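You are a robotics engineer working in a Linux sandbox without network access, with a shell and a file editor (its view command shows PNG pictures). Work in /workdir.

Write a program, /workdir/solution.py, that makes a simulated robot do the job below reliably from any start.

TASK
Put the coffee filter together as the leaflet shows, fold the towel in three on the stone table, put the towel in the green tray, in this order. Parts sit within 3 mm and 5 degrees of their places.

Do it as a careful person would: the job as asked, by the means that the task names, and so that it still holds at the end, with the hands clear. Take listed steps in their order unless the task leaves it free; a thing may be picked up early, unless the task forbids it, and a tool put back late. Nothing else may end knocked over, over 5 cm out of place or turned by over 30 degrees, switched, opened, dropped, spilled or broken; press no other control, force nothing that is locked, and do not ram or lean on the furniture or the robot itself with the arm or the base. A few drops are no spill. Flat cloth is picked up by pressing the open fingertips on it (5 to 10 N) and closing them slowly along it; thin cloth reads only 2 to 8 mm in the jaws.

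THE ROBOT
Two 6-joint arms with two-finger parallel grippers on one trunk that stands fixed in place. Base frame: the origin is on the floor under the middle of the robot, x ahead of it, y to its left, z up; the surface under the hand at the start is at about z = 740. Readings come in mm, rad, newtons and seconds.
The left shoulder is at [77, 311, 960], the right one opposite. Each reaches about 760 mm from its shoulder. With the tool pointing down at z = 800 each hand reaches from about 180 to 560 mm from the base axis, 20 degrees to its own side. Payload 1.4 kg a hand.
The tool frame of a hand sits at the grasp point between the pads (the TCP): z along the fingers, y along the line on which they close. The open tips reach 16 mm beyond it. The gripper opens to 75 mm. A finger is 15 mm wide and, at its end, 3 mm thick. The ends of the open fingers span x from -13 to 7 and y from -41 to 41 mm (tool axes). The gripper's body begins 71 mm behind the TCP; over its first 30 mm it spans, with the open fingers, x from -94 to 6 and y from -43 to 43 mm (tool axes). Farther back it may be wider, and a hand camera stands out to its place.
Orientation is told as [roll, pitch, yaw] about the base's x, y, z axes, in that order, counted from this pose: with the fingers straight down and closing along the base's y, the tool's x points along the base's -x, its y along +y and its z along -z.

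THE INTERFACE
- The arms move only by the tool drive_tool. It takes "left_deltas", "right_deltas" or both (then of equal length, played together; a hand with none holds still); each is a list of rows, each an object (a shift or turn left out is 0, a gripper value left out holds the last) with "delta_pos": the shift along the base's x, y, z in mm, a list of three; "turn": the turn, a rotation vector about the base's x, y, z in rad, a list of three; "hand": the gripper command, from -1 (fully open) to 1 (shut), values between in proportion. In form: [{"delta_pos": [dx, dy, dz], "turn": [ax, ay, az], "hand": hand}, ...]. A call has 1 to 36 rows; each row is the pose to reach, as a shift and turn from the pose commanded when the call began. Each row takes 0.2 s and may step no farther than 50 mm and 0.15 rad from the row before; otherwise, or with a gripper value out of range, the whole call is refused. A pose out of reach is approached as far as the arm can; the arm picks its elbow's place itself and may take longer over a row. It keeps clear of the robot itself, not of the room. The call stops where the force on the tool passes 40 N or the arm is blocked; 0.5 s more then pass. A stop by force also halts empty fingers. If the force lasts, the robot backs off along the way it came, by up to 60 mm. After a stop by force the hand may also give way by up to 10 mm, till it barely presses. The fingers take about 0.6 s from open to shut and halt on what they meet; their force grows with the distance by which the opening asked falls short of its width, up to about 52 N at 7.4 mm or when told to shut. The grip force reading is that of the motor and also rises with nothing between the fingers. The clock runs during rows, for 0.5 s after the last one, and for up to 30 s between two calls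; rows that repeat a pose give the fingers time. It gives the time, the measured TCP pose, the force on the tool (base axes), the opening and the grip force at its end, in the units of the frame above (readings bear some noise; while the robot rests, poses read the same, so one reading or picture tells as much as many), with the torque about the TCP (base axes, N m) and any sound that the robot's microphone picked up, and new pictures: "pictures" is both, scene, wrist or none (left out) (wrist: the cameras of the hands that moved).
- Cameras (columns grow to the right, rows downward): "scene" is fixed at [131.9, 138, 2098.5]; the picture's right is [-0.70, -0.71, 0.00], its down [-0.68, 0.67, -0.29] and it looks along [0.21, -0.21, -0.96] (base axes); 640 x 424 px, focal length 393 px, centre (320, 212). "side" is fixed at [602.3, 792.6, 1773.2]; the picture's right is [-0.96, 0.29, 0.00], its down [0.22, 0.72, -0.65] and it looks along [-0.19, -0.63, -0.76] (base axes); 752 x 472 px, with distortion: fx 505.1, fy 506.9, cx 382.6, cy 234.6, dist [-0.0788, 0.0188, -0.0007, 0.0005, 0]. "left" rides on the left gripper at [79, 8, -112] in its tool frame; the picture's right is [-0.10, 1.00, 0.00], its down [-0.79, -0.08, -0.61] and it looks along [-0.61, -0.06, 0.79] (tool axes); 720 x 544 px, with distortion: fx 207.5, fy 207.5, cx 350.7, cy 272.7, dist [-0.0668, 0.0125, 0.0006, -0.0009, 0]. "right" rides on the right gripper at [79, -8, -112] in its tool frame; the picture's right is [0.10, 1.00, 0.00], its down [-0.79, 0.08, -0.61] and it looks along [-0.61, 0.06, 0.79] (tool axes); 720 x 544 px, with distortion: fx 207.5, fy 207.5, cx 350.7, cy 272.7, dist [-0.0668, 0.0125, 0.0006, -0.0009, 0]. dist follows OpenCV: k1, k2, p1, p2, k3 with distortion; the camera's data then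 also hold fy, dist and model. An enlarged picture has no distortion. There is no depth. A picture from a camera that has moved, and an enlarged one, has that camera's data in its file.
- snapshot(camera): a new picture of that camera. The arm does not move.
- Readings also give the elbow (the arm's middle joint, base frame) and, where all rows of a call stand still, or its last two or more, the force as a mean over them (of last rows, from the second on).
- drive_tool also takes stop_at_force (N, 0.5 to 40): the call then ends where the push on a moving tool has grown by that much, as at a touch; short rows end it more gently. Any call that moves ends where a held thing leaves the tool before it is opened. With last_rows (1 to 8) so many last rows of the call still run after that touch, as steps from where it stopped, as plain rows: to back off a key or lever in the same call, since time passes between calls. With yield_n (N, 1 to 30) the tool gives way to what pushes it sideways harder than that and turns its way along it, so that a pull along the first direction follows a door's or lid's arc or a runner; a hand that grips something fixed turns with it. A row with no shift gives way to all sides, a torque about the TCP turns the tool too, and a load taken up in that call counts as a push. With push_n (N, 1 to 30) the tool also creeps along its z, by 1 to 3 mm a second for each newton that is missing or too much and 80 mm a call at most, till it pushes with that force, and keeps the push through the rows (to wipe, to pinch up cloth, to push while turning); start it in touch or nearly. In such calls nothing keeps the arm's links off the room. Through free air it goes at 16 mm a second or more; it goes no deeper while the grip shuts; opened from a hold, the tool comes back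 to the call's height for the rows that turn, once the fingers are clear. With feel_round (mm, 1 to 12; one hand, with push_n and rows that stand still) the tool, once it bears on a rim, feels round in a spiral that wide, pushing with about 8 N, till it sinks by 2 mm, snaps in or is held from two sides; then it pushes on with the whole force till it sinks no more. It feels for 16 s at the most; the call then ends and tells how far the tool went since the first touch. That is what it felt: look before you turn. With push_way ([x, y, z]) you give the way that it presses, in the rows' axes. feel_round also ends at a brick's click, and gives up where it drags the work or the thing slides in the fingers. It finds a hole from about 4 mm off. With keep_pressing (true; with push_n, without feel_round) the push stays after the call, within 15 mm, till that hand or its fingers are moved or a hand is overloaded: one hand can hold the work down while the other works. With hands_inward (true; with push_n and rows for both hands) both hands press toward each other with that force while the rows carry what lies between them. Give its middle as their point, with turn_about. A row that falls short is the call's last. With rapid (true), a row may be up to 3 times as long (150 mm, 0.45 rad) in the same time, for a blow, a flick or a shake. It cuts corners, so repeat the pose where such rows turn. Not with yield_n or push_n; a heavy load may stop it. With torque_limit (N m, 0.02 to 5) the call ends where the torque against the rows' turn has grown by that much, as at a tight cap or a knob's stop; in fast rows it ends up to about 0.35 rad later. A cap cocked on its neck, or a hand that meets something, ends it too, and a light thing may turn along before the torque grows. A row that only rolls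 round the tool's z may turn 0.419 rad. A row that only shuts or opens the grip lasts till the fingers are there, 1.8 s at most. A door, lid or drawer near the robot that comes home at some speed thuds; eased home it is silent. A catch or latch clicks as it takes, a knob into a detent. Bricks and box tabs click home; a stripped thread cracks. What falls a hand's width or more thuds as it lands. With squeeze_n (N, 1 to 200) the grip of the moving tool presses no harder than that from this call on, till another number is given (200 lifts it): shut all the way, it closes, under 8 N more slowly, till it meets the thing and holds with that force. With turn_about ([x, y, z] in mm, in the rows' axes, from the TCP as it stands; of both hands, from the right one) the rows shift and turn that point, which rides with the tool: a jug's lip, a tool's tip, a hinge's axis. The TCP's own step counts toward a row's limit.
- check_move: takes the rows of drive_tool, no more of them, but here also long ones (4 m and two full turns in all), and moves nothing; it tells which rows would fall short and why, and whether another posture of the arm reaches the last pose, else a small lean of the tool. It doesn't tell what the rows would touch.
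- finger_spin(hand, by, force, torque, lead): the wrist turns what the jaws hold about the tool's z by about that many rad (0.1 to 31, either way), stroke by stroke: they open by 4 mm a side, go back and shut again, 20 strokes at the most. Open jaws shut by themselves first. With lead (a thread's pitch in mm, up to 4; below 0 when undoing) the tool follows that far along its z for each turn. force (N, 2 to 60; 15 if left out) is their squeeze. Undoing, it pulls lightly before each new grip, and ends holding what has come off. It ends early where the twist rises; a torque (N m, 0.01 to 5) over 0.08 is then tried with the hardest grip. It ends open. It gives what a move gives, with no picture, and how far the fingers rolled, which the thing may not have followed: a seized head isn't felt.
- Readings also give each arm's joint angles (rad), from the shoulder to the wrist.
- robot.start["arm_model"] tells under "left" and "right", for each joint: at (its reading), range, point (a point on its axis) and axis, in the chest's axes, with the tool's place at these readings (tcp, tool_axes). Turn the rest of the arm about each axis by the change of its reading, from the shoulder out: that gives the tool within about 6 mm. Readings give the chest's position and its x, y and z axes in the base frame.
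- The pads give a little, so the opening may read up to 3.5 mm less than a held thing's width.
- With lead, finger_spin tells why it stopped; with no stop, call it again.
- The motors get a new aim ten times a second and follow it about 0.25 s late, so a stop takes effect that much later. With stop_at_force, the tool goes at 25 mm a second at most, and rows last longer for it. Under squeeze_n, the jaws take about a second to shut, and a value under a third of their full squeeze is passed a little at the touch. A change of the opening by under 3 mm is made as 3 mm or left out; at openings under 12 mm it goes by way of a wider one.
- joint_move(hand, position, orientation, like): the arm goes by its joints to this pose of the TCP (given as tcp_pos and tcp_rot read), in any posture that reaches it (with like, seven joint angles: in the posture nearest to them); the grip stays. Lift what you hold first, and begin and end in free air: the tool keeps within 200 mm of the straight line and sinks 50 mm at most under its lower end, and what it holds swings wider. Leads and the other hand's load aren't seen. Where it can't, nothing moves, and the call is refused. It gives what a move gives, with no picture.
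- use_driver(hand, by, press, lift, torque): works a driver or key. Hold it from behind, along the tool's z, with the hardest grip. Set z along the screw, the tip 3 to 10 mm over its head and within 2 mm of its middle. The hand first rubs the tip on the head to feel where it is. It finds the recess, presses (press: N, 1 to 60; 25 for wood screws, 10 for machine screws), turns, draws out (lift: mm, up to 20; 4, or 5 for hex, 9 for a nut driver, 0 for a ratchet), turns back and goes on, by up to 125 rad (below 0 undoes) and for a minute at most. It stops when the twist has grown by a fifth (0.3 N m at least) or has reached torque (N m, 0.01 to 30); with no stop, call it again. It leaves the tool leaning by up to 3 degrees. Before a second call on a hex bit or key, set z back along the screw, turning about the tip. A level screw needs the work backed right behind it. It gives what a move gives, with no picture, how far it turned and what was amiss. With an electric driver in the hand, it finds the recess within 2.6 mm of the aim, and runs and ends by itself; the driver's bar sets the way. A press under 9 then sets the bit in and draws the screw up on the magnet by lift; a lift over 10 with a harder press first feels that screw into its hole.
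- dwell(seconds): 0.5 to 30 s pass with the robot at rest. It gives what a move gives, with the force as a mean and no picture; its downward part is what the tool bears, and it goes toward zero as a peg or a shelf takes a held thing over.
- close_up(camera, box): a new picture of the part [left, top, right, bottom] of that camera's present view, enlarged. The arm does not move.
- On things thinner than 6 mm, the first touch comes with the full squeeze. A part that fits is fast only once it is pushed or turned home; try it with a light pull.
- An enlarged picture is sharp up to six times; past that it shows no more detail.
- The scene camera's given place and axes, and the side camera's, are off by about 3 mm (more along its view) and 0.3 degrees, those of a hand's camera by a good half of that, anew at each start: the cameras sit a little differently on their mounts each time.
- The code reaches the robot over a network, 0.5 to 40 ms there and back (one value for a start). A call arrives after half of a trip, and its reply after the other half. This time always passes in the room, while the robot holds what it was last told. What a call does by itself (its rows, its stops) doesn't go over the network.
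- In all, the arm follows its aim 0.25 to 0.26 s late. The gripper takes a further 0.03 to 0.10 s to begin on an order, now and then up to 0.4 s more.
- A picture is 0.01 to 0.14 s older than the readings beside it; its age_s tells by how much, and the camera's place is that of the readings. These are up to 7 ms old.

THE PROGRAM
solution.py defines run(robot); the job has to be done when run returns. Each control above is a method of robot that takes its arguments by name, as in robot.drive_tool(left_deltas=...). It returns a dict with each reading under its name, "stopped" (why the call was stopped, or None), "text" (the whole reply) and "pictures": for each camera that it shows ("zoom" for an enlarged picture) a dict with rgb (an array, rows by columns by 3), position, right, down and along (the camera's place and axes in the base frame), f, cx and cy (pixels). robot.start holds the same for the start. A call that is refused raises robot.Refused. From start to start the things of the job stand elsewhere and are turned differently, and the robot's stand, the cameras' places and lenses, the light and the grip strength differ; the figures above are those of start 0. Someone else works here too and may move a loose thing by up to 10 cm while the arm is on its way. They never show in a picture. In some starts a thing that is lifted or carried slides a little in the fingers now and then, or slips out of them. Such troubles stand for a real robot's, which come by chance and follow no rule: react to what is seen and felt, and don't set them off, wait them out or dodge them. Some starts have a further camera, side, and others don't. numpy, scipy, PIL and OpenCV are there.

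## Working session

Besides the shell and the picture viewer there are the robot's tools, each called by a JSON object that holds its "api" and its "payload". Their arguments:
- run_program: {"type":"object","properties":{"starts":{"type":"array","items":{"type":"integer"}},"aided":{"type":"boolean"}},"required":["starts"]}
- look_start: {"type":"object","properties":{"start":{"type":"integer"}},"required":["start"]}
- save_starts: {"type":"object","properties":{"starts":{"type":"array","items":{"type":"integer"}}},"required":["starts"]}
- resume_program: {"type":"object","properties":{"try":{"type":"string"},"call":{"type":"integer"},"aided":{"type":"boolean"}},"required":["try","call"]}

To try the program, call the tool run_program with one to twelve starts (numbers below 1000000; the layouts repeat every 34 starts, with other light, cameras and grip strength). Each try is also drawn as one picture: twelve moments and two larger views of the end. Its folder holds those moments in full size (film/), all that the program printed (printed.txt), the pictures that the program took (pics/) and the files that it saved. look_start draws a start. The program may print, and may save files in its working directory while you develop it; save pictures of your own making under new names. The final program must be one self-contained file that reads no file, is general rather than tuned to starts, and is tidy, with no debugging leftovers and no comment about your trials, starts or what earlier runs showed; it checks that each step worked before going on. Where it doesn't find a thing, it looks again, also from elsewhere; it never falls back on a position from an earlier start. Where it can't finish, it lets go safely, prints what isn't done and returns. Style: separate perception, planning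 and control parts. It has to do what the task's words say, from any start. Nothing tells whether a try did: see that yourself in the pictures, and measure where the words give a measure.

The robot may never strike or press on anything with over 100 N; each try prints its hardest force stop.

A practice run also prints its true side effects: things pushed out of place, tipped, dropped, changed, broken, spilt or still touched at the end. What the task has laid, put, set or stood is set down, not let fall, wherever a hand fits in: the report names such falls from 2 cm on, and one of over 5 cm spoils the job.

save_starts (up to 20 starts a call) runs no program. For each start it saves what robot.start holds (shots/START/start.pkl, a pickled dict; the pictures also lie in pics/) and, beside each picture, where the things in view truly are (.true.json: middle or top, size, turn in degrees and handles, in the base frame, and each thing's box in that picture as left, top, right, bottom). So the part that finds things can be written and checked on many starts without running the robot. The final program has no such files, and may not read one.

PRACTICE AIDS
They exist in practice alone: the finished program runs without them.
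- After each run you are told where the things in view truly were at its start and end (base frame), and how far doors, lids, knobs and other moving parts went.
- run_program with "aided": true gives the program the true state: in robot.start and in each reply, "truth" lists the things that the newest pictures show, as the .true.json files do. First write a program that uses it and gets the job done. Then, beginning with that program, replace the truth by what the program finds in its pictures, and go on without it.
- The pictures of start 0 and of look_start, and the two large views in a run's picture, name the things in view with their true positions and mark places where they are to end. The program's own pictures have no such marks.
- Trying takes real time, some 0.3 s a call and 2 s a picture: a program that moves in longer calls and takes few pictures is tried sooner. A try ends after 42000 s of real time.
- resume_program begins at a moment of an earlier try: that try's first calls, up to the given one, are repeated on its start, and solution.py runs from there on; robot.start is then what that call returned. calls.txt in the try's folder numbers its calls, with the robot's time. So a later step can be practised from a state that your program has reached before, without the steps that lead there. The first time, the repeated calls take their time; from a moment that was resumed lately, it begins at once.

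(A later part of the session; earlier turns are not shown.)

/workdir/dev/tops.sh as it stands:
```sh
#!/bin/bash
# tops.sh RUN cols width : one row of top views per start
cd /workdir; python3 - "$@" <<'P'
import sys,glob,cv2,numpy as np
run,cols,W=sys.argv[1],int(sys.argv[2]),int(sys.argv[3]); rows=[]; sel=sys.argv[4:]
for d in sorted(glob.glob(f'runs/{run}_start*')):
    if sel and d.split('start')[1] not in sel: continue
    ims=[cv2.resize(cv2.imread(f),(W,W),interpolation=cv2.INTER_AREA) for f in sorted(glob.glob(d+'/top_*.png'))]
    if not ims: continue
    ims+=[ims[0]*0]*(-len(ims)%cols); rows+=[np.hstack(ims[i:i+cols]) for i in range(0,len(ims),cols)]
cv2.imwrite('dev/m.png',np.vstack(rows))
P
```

{"api": "run_program", "payload": {"starts": [0,1,2,3,4,7,10,12,18,22], "aided": true}}

```text
start 0: the program ran to its end; ended at 81 s after 57 calls; force stops 0; side effects: checked towel is still touched; picture: runs/024_start0/film.png
truly, at the start (base frame, mm): plain filter cup middle [513.0, 236.0, 777.0], turned -84.0 degrees; pierced filter chamber middle [397.0, 287.0, 779.0], turned 83.0 degrees; filter plunger middle [232.0, 169.0, 773.0], turned 129.0 degrees; filter lid middle [407.0, 206.0, 761.0], turned 90.0 degrees; towel middle [470.0, -72.0, 768.0], its own corners [[510.0, -87.0, 741.0], [473.0, -181.0, 741.0], [502.0, -144.0, 776.0], [420.0, -24.0, 743.0]], 16% lying open; stone table top [545.0, -100.0, 740.0], turned -90.0 degrees; towel tray top [346.0, -455.0, 744.0], turned -83.0 degrees; coffee filter board middle [372.0, 206.0, 744.0], turned -90.0 degrees; green tray middle [346.0, -455.0, 751.0], turned -83.0 degrees
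truly, at the end (base frame, mm): plain filter cup middle [513.0, 236.0, 777.0], turned -84.0 degrees; pierced filter chamber middle [397.0, 287.0, 779.0], turned 83.0 degrees; filter plunger middle [232.0, 169.0, 773.0], turned 129.0 degrees; filter lid middle [407.0, 206.0, 761.0], turned 90.0 degrees; towel middle [420.0, -69.0, 1179.0], its own corners [[420.0, -79.0, 1028.0], [418.0, -93.0, 971.0], [456.0, -45.0, 1217.0], [392.0, -77.0, 1229.0]], 9% lying open; stone table top [545.0, -100.0, 740.0], turned -90.0 degrees; towel tray top [346.0, -455.0, 744.0], turned -83.0 degrees; green tray middle [346.0, -455.0, 751.0], turned -83.0 degrees

start 1: the program ran to its end; ended at 69 s after 54 calls; force stops 0; side effects: checked towel is still touched; picture: runs/024_start1/film.png
truly, at the start (base frame, mm): plain filter cup middle [474.0, 285.0, 777.0], turned 165.0 degrees; pierced filter chamber middle [317.0, 235.0, 782.0], turned 90.0 degrees; filter plunger middle [238.0, 181.0, 773.0], turned -36.0 degrees; filter lid middle [428.0, 164.0, 760.0], turned -167.0 degrees; towel middle [431.0, -143.0, 763.0], its own corners [[503.0, -146.0, 741.0], [474.0, -235.0, 741.0], [437.0, -254.0, 765.0], [358.0, -108.0, 741.0]], 23% lying open; stone table top [545.0, -100.0, 740.0], turned -90.0 degrees; towel tray top [370.0, -391.0, 744.0], turned -110.0 degrees; green tray middle [370.0, -391.0, 751.0], turned -110.0 degrees; coffee filter board middle [352.0, 235.0, 744.0], turned -90.0 degrees
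truly, at the end (base frame, mm): plain filter cup middle [474.0, 285.0, 777.0], turned 165.0 degrees; pierced filter chamber middle [317.0, 235.0, 782.0], turned 90.0 degrees; filter plunger middle [238.0, 181.0, 773.0], turned -36.0 degrees; filter lid middle [428.0, 164.0, 760.0], turned -167.0 degrees; towel middle [426.0, -145.0, 763.0], its own corners [[503.0, -147.0, 741.0], [474.0, -235.0, 741.0], [371.0, -245.0, 776.0], [358.0, -120.0, 741.0]], 22% lying open; stone table top [545.0, -100.0, 740.0], turned -90.0 degrees; towel tray top [370.0, -391.0, 744.0], turned -110.0 degrees; green tray middle [370.0, -391.0, 751.0], turned -110.0 degrees; coffee filter board middle [352.0, 235.0, 744.0], turned -90.0 degrees

start 2: the program ran to its end; ended at 122 s after 90 calls; force stops 0; side effects: none; picture: runs/024_start2/film.png
truly, at the start (base frame, mm): plain filter cup middle [568.0, 279.0, 775.0], turned -71.0 degrees; pierced filter chamber middle [372.0, 250.0, 782.0], turned 91.0 degrees; filter plunger middle [272.0, 287.0, 773.0], turned 126.0 degrees; filter lid middle [468.0, 203.0, 761.0], turned 41.0 degrees; towel middle [516.0, -14.0, 763.0], its own corners [[558.0, -32.0, 741.0], [512.0, -127.0, 741.0], [546.0, -94.0, 769.0], [583.0, 88.0, 741.0]], 22% lying open; stone table top [595.0, -50.0, 740.0], turned -90.0 degrees; towel tray top [387.0, -386.0, 744.0], turned -93.0 degrees; coffee filter board middle [407.0, 251.0, 744.0], turned -89.0 degrees; green tray middle [387.0, -386.0, 751.0], turned -93.0 degrees
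truly, at the end (base frame, mm): plain filter cup middle [568.0, 279.0, 775.0], turned -71.0 degrees; pierced filter chamber middle [372.0, 250.0, 782.0], turned 91.0 degrees; filter plunger middle [272.0, 287.0, 773.0], turned 126.0 degrees; filter lid middle [468.0, 203.0, 761.0], turned 41.0 degrees; towel middle [376.0, 6.0, 746.0], its own corners [[462.0, 130.0, 741.0], [503.0, -95.0, 741.0], [441.0, -119.0, 751.0], [377.0, 103.0, 749.0]], 51% lying open; stone table top [595.0, -50.0, 740.0], turned -90.0 degrees; towel tray top [387.0, -386.0, 744.0], turned -93.0 degrees; green tray middle [387.0, -386.0, 751.0], turned -93.0 degrees; coffee filter board middle [407.0, 251.0, 744.0], turned -89.0 degrees

start 3: the program ran to its end; ended at 101 s after 76 calls; force stops 0; side effects: checked towel is still touched; picture: runs/024_start3/film.png
truly, at the start (base frame, mm): plain filter cup middle [529.0, 259.0, 777.0], turned 46.0 degrees; pierced filter chamber middle [270.0, 186.0, 778.0], turned 159.0 degrees; filter plunger middle [275.0, 320.0, 773.0], turned -148.0 degrees; filter lid middle [423.0, 205.0, 761.0], turned -79.0 degrees; towel middle [511.0, -59.0, 766.0], its own corners [[550.0, -69.0, 741.0], [499.0, -154.0, 741.0], [540.0, -127.0, 770.0], [462.0, 35.0, 741.0]], 17% lying open; stone table top [595.0, -50.0, 740.0], turned -90.0 degrees; towel tray top [417.0, -341.0, 744.0], turned -88.0 degrees; coffee filter board middle [402.0, 267.0, 744.0], turned -93.0 degrees; green tray middle [417.0, -341.0, 751.0], turned -88.0 degrees
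truly, at the end (base frame, mm): plain filter cup middle [529.0, 259.0, 777.0], turned 46.0 degrees; pierced filter chamber middle [270.0, 186.0, 778.0], turned 159.0 degrees; filter plunger middle [275.0, 320.0, 773.0], turned -148.0 degrees; filter lid middle [423.0, 205.0, 761.0], turned -79.0 degrees; towel middle [471.0, -1.0, 1096.0], its own corners [[513.0, -4.0, 943.0], [521.0, 41.0, 897.0], [390.0, -53.0, 1078.0], [463.0, 30.0, 1191.0]], 11% lying open; stone table top [595.0, -50.0, 740.0], turned -90.0 degrees; towel tray top [417.0, -341.0, 744.0], turned -88.0 degrees; coffee filter board middle [402.0, 267.0, 744.0], turned -93.0 degrees; green tray middle [417.0, -341.0, 751.0], turned -88.0 degrees; coffee filter leaflet middle [865.0, 215.0, 873.0], turned -98.0 degrees

start 4: the program ran to its end; ended at 99 s after 76 calls; force stops 0; side effects: checked towel is still touched; picture: runs/024_start4/film.png
truly, at the start (base frame, mm): plain filter cup middle [577.0, 276.0, 777.0], turned -28.0 degrees; pierced filter chamber middle [318.0, 240.0, 782.0], turned -114.0 degrees; filter plunger middle [294.0, 323.0, 773.0], turned -167.0 degrees; filter lid middle [466.0, 300.0, 761.0], turned 93.0 degrees; towel middle [499.0, -58.0, 761.0], its own corners [[565.0, -69.0, 741.0], [538.0, -157.0, 741.0], [508.0, -147.0, 765.0], [416.0, 2.0, 741.0]], 23% lying open; stone table top [595.0, -50.0, 740.0], turned -90.0 degrees; towel tray top [393.0, -372.0, 744.0], turned -97.0 degrees; coffee filter board middle [431.0, 298.0, 744.0], turned -87.0 degrees; green tray middle [393.0, -372.0, 751.0], turned -97.0 degrees
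truly, at the end (base frame, mm): plain filter cup middle [577.0, 276.0, 777.0], turned -28.0 degrees; pierced filter chamber middle [318.0, 240.0, 782.0], turned -114.0 degrees; filter plunger middle [294.0, 323.0, 773.0], turned -167.0 degrees; filter lid middle [466.0, 300.0, 761.0], turned 93.0 degrees; towel middle [473.0, 14.0, 1080.0], its own corners [[541.0, -8.0, 886.0], [434.0, 39.0, 886.0], [490.0, 37.0, 1184.0], [406.0, 27.0, 1151.0]], 11% lying open; stone table top [595.0, -50.0, 740.0], turned -90.0 degrees; towel tray top [393.0, -372.0, 744.0], turned -97.0 degrees; coffee filter board middle [431.0, 298.0, 744.0], turned -87.0 degrees; green tray middle [393.0, -372.0, 751.0], turned -97.0 degrees; coffee filter leaflet middle [886.0, 158.0, 873.0], turned -88.0 degrees

start 7: the program ran to its end; ended at 109 s after 83 calls; force stops 0; side effects: checked towel is still touched; picture: runs/024_start7/film.png
truly, at the start (base frame, mm): plain filter cup middle [532.0, 343.0, 777.0], turned 176.0 degrees; pierced filter chamber middle [377.0, 298.0, 779.0], turned 85.0 degrees; filter plunger middle [290.0, 422.0, 773.0], turned -11.0 degrees; filter lid middle [479.0, 430.0, 761.0], turned 159.0 degrees; towel middle [408.0, 105.0, 769.0], its own corners [[452.0, 114.0, 741.0], [429.0, 12.0, 741.0], [441.0, 10.0, 760.0], [335.0, 156.0, 749.0]], 16% lying open; stone table top [595.0, 50.0, 740.0], turned -90.0 degrees; towel tray top [413.0, -200.0, 744.0], turned -87.0 degrees; coffee filter board middle [406.0, 384.0, 744.0], turned -83.0 degrees; green tray middle [413.0, -200.0, 751.0], turned -87.0 degrees
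truly, at the end (base frame, mm): plain filter cup middle [532.0, 343.0, 777.0], turned 176.0 degrees; pierced filter chamber middle [377.0, 298.0, 779.0], turned 85.0 degrees; filter plunger middle [290.0, 422.0, 773.0], turned -11.0 degrees; filter lid middle [479.0, 430.0, 761.0], turned 159.0 degrees; towel middle [389.0, 54.0, 1259.0], its own corners [[386.0, -46.0, 1254.0], [380.0, 33.0, 1260.0], [394.0, 52.0, 1251.0], [435.0, 118.0, 1074.0]], 15% lying open; stone table top [595.0, 50.0, 740.0], turned -90.0 degrees; towel tray top [413.0, -200.0, 744.0], turned -87.0 degrees; coffee filter board middle [406.0, 384.0, 744.0], turned -83.0 degrees

start 10: the program ran to its end; ended at 76 s after 57 calls; force stops 0; side effects: checked towel is still touched; picture: runs/024_start10/film.png
truly, at the start (base frame, mm): plain filter cup middle [511.0, 220.0, 777.0], turned -24.0 degrees; pierced filter chamber middle [294.0, 216.0, 782.0], turned -155.0 degrees; filter plunger middle [509.0, 129.0, 771.0], turned 77.0 degrees; filter lid middle [414.0, 207.0, 761.0], turned 88.0 degrees; towel middle [448.0, -122.0, 766.0], its own corners [[490.0, -137.0, 741.0], [479.0, -233.0, 741.0], [466.0, -190.0, 757.0], [443.0, 1.0, 741.0]], 18% lying open; stone table top [545.0, -100.0, 740.0], turned -90.0 degrees; towel tray top [386.0, -439.0, 744.0], turned -104.0 degrees; coffee filter board middle [379.0, 208.0, 744.0], turned -92.0 degrees; green tray middle [386.0, -439.0, 751.0], turned -104.0 degrees
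truly, at the end (base frame, mm): plain filter cup middle [511.0, 220.0, 777.0], turned -24.0 degrees; pierced filter chamber middle [294.0, 216.0, 782.0], turned -155.0 degrees; filter plunger middle [509.0, 129.0, 771.0], turned 77.0 degrees; filter lid middle [414.0, 207.0, 761.0], turned 88.0 degrees; towel middle [369.0, -36.0, 1078.0], its own corners [[392.0, 6.0, 890.0], [323.0, -21.0, 878.0], [439.0, -60.0, 1135.0], [372.0, -75.0, 1160.0]], 12% lying open; stone table top [545.0, -100.0, 740.0], turned -90.0 degrees; towel tray top [386.0, -439.0, 744.0], turned -104.0 degrees; green tray middle [386.0, -439.0, 751.0], turned -104.0 degrees

start 12: the program ran to its end; ended at 98 s after 77 calls; force stops 0; side effects: checked towel is still touched; picture: runs/024_start12/film.png
truly, at the start (base frame, mm): plain filter cup middle [502.0, 264.0, 777.0], turned 50.0 degrees; pierced filter chamber middle [341.0, 327.0, 782.0], turned 78.0 degrees; filter plunger middle [239.0, 368.0, 773.0], turned 149.0 degrees; filter lid middle [492.0, 373.0, 758.0], turned -17.0 degrees; towel middle [447.0, -10.0, 764.0], its own corners [[492.0, -22.0, 741.0], [464.0, -126.0, 741.0], [477.0, -89.0, 764.0], [478.0, 102.0, 741.0]], 21% lying open; stone table top [545.0, 0.0, 740.0], turned -90.0 degrees; towel tray top [337.0, -246.0, 744.0], turned -89.0 degrees; green tray middle [337.0, -246.0, 751.0], turned -89.0 degrees; coffee filter board middle [375.0, 320.0, 744.0], turned -102.0 degrees
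truly, at the end (base frame, mm): plain filter cup middle [502.0, 264.0, 777.0], turned 50.0 degrees; pierced filter chamber middle [341.0, 327.0, 782.0], turned 78.0 degrees; filter plunger middle [239.0, 368.0, 773.0], turned 149.0 degrees; filter lid middle [492.0, 373.0, 758.0], turned -17.0 degrees; towel middle [402.0, 49.0, 1060.0], its own corners [[470.0, 107.0, 925.0], [366.0, 74.0, 839.0], [472.0, 45.0, 1050.0], [432.0, 24.0, 1262.0]], 12% lying open; stone table top [545.0, 0.0, 740.0], turned -90.0 degrees; towel tray top [337.0, -246.0, 744.0], turned -89.0 degrees; coffee filter leaflet middle [808.0, 197.0, 873.0], turned -89.0 degrees; coffee filter board middle [375.0, 320.0, 744.0], turned -102.0 degrees

start 18: the program ran to its end; ended at 105 s after 77 calls; force stops 0; side effects: checked towel is still touched; picture: runs/024_start18/film.png
truly, at the start (base frame, mm): plain filter cup middle [522.0, 301.0, 777.0], turned 0.0 degrees; pierced filter chamber middle [450.0, 219.0, 778.0], turned 78.0 degrees; filter plunger middle [273.0, 354.0, 773.0], turned -101.0 degrees; filter lid middle [354.0, 268.0, 761.0], turned 75.0 degrees; towel middle [335.0, 17.0, 764.0], its own corners [[394.0, 20.0, 741.0], [385.0, -72.0, 741.0], [361.0, -94.0, 742.0], [269.0, 21.0, 757.0]], 18% lying open; stone table top [545.0, 0.0, 740.0], turned -90.0 degrees; towel tray top [370.0, -239.0, 744.0], turned -105.0 degrees; coffee filter board middle [385.0, 307.0, 744.0], turned -94.0 degrees; green tray middle [370.0, -239.0, 751.0], turned -105.0 degrees
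truly, at the end (base frame, mm): plain filter cup middle [522.0, 301.0, 777.0], turned 0.0 degrees; pierced filter chamber middle [450.0, 219.0, 778.0], turned 78.0 degrees; filter plunger middle [273.0, 354.0, 773.0], turned -101.0 degrees; filter lid middle [354.0, 268.0, 761.0], turned 75.0 degrees; towel middle [456.0, 59.0, 1070.0], its own corners [[505.0, 76.0, 893.0], [513.0, 55.0, 900.0], [459.0, 10.0, 1049.0], [445.0, 41.0, 1193.0]], 10% lying open; stone table top [545.0, 0.0, 740.0], turned -90.0 degrees; towel tray top [370.0, -239.0, 744.0], turned -105.0 degrees; coffee filter board middle [385.0, 307.0, 744.0], turned -94.0 degrees; green tray middle [370.0, -239.0, 751.0], turned -105.0 degrees; coffee filter leaflet middle [828.0, 235.0, 873.0], turned -94.0 degrees

start 22: the program ran to its end; ended at 83 s after 60 calls; force stops 0; side effects: none; picture: runs/024_start22/film.png
truly, at the start (base frame, mm): plain filter cup middle [549.0, 227.0, 777.0], turned -105.0 degrees; pierced filter chamber middle [441.0, 234.0, 782.0], turned 107.0 degrees; filter plunger middle [300.0, 336.0, 771.0], turned 175.0 degrees; filter lid middle [278.0, 183.0, 758.0], turned -88.0 degrees; towel middle [459.0, -85.0, 767.0], its own corners [[502.0, -104.0, 741.0], [451.0, -160.0, 741.0], [502.0, -169.0, 756.0], [407.0, -60.0, 799.0]], 15% lying open; stone table top [595.0, -50.0, 740.0], turned -90.0 degrees; towel tray top [420.0, -320.0, 744.0], turned -72.0 degrees; coffee filter board middle [430.0, 260.0, 744.0], turned -90.0 degrees; green tray middle [420.0, -320.0, 751.0], turned -72.0 degrees
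truly, at the end (base frame, mm): plain filter cup middle [549.0, 227.0, 777.0], turned -105.0 degrees; pierced filter chamber middle [441.0, 234.0, 782.0], turned 107.0 degrees; filter plunger middle [300.0, 336.0, 771.0], turned 175.0 degrees; filter lid middle [278.0, 183.0, 758.0], turned -88.0 degrees; towel middle [446.0, -87.0, 761.0], its own corners [[499.0, -104.0, 741.0], [451.0, -160.0, 741.0], [500.0, -168.0, 758.0], [398.0, -51.0, 786.0]], 17% lying open; stone table top [595.0, -50.0, 740.0], turned -90.0 degrees; towel tray top [420.0, -320.0, 744.0], turned -72.0 degrees; coffee filter board middle [430.0, 260.0, 744.0], turned -90.0 degrees; green tray middle [420.0, -320.0, 751.0], turned -72.0 degrees; coffee filter leaflet middle [842.0, 217.0, 873.0], turned -88.0 degrees
```

```bash
cd /workdir/runs; for s in 0 1 2 3 4 7 10 12 18 22; do echo == $s; grep -E "^(PINCH|HANG|AIR|PARTNER|want|LOST|HEMSIDE|<run)|Failure" 024_start$s/log.txt | grep -v "raise" | cut -c1-150; done; cd ../dev; ./tops.sh 024 8 200
```

```text
== 0
HEMSIDE -1.0
PINCH left tip b40 w48 op 14.0 tilt 0.47 err [ 0.4 -4.4  6.9]
HANG hang left op 3.6 near 3 52 [[26, -13, -240], [34, -24, -297], [25, 35, -51], [5, -32, -39]]
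<run_path>.Failure: there is no clear way for the hands
== 1
HEMSIDE -1.0
PINCH left tip b40 w48 op 2.9 tilt 0.32 err [ 0.7 -7.6  4.3]
<run_path>.Failure: there is no clear way for the hands
== 2
HEMSIDE -1.0
PINCH left tip b40 w48 op 3.1 tilt 0.34 err [ 6.2 -4.4 -2.3]
HANG hang left op 3.1 near 3 13 [[-69, 72, -342], [-42, -59, -430], [83, -29, -205], [-7, -8, 7]]
PARTNER r 79 want 1.39
HANG turned left op 3.4 near 3 11 [[-79, 51, -348], [-29, -63, -432], [91, -22, -203], [-4, -8, 5]]
want 1.18
AIR yaw -0.44
HANG grasped right op 1.9 near 2 37 [[137, 52, -160], [23, 115, -244], [-33, 4, -15], [46, 59, 194]]
HANG hem left op 3.4 near 3 17 [[-50, 7, -350], [48, -212, -367], [-24, -199, -26], [-11, -10, 7]]
HANG hem right op 1.9 near 2 36 [[-36, 212, -323], [35, -18, -340], [-36, 3, 0], [0, 188, 34]]
== 3
HEMSIDE -1.0
PINCH left tip b40 w48 op 4.8 tilt 0.16 err [  4.2 -12.1   2.3]
HANG hang left op 2.9 near 3 40 [[69, -52, -271], [52, 30, -325], [-4, -82, -133], [10, 28, -25]]
AIR yaw 0.0
HANG grasped right op 31.7 near 1 28 [[-17, -10, 34], [16, 20, -11], [-144, 25, 169], [-36, 46, 282]]
== 4
HEMSIDE -1.0
PINCH left tip b40 w48 op 3.6 tilt 0.13 err [ 3.5 -1.7  0.4]
HANG hang left op 3.4 near 2 46 [[66, -20, -335], [-33, -17, -331], [14, 28, -33], [-49, -22, -71]]
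AIR yaw 0.0
HANG grasped right op 0.0 near 0 26 [[18, 2, -18], [-35, 105, -18], [6, 69, 279], [-65, 113, 246]]
== 7
HEMSIDE -1.0
PINCH left tip b40 w48 op 10.0 tilt 0.14 err [  0.5 -14.3   3.9]
HANG hang left op 2.4 near 3 30 [[67, -7, -246], [11, -21, -336], [1, -10, -195], [-24, -2, 17]]
AIR yaw 0.0
HANG grasped right op 1.9 near 1 35 [[52, -40, 74], [-29, -3, -20], [-6, 20, 118], [-12, 39, 335]]
HANG hang right op 1.9 near 2 28 [[-80, -56, -25], [-26, 1, -19], [-3, 4, -28], [72, 20, -205]]
<run_path>.Failure: there is no clear way for the hands
== 10
HEMSIDE -1.0
PINCH left flat b40 w42 op 2.6 tilt 0.50 err [10.4 -2.2  1. ]
HANG hang left op 2.6 near 3 104 [[-42, 36, -369], [-70, -32, -381], [37, 24, -124], [2, -33, -99]]
<run_path>.Failure: there is no clear way for the hands
== 12
HEMSIDE -1.0
PINCH left tip b40 w48 op 2.0 tilt 0.11 err [ 1.3  0.3 -2.1]
HANG hang left op 2.0 near 3 22 [[-48, 69, -346], [-43, -26, -433], [33, 46, -223], [18, 3, -13]]
PARTNER r 57 want 2.67
HANG turned left op 2.0 near 3 28 [[-29, 73, -349], [-52, -31, -435], [40, 52, -221], [24, 5, -12]]
want 2.14
AIR yaw -0.44
HANG grasped right op 0.0 near 2 28 [[41, 21, -140], [-3, 120, -226], [-20, 12, -15], [-45, 49, 196]]
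== 18
HEMSIDE 1.0
PINCH left tip b40 w48 op 3.8 tilt 0.11 err [-1.7  6.1  6.5]
HANG hang left op 3.5 near 3 30 [[68, 10, -280], [47, -22, -278], [26, -61, -115], [12, -16, 22]]
AIR yaw 0.0
HANG grasped right op 31.3 near 1 14 [[7, 14, -19], [-1, -6, -12], [-71, 0, 136], [-59, 31, 280]]
== 22
HEMSIDE -1.0
PINCH left tip b40 w48 op 0.0 tilt 0.32 err [ 5.2  8.2 -1.8]
PINCH left tip b40 w48 op 0.0 tilt 0.31 err [ 2.2  6.7 -1.7]
```

View /workdir/dev/m.png

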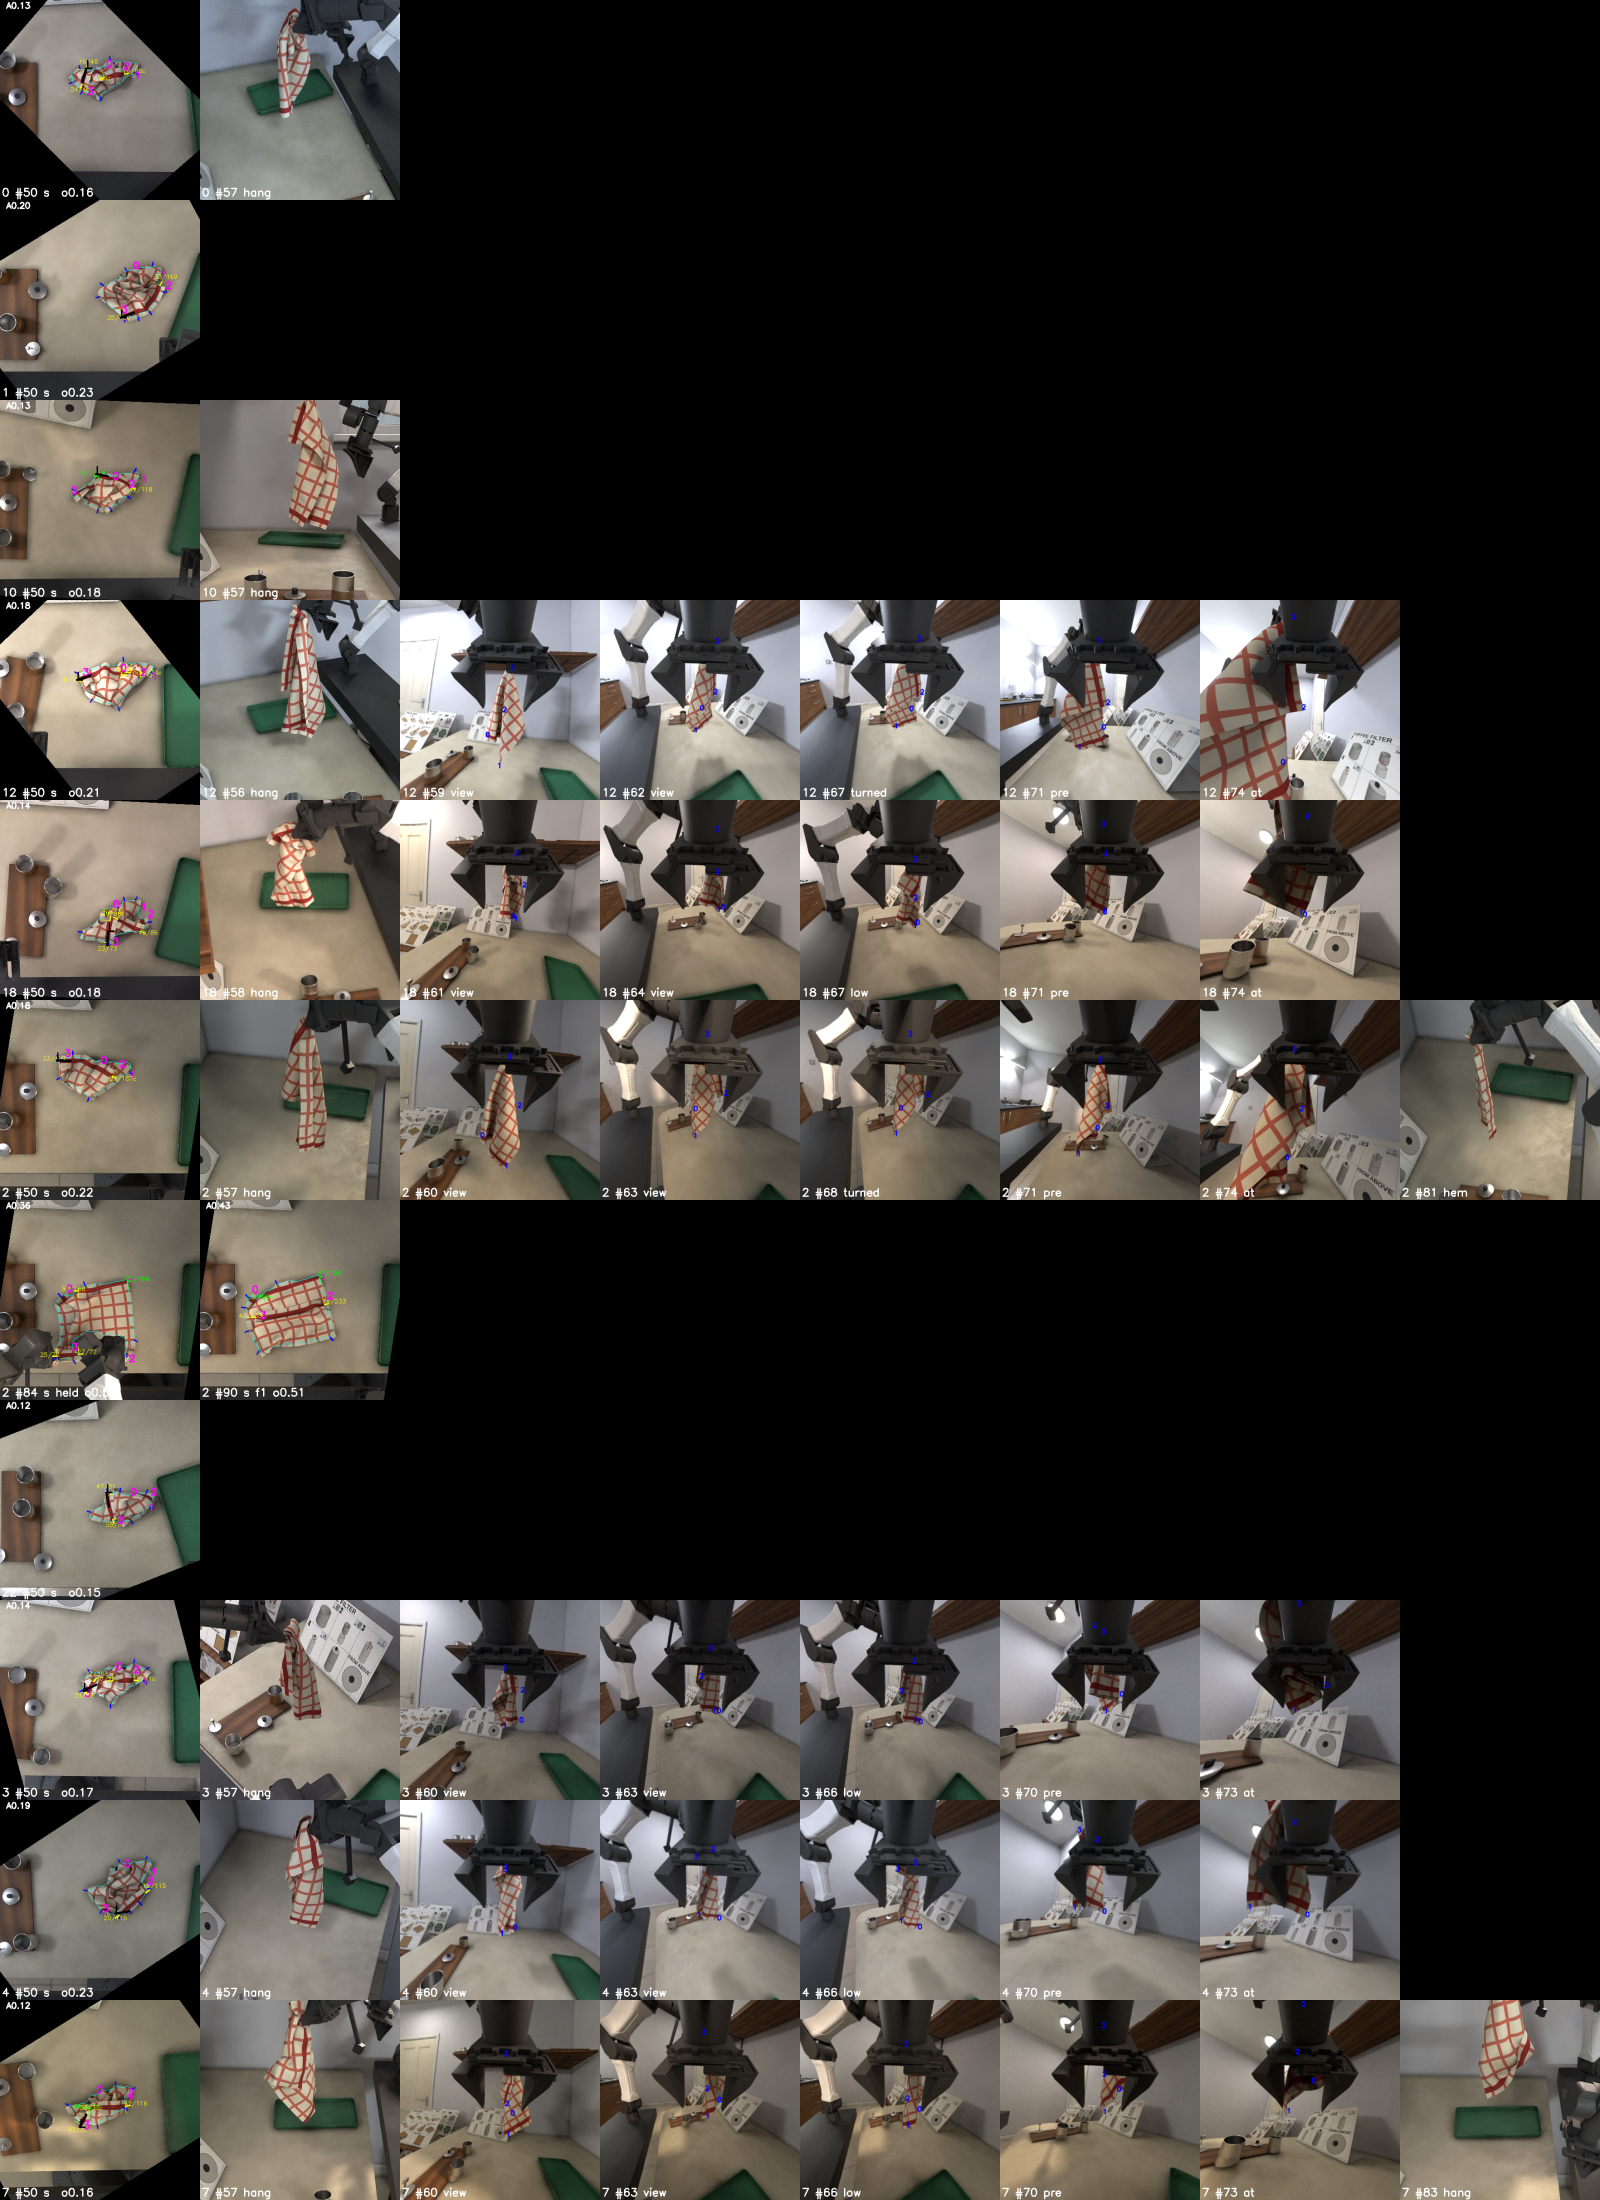

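```bash
cd /workdir && wc -l src/*.py dev/*.py | tail -60
```

```text
   143 src/m_towel_job.py
    31 dev/S.py
    62 dev/cal0.py
    30 dev/cal1.py
    16 dev/cal2.py
    37 dev/cal3.py
    20 dev/calv.py
    14 dev/calw.py
    16 dev/calx.py
    15 dev/cl0.py
    13 dev/cl1.py
    23 dev/common.py
    20 dev/e1.py
    20 dev/e10.py
    16 dev/e11.py
    22 dev/e12.py
     4 dev/e13.py
    32 dev/e14.py
     8 dev/e15.py
    46 dev/e16.py
    21 dev/e2.py
    29 dev/e3.py
    18 dev/e4.py
    14 dev/e5.py
    25 dev/e6.py
    43 dev/e7.py
    16 dev/e8.py
    17 dev/e9.py
     6 dev/ed.py
    41 dev/fl.py
    37 dev/harness.py
    52 dev/lib0.py
   118 dev/lib1.py
    40 dev/lib1b.py
    18 dev/mont.py
    14 dev/off.py
     9 dev/t1.py
    12 dev/t10.py
    11 dev/t11.py
    40 dev/t12.py
     3 dev/t13.py
    19 dev/t14.py
    18 dev/t15.py
    13 dev/t16.py
    17 dev/t17.py
    11 dev/t18.py
    27 dev/t2.py
    10 dev/t3.py
     9 dev/t4.py
     7 dev/t5.py
     9 dev/t6.py
    13 dev/t7.py
    11 dev/t8.py
    22 dev/t9.py
    40 dev/tw.py
    10 dev/v1.py
    11 dev/v2.py
    10 dev/vis.py
     6 dev/z_wrap.py
  3304 total
```

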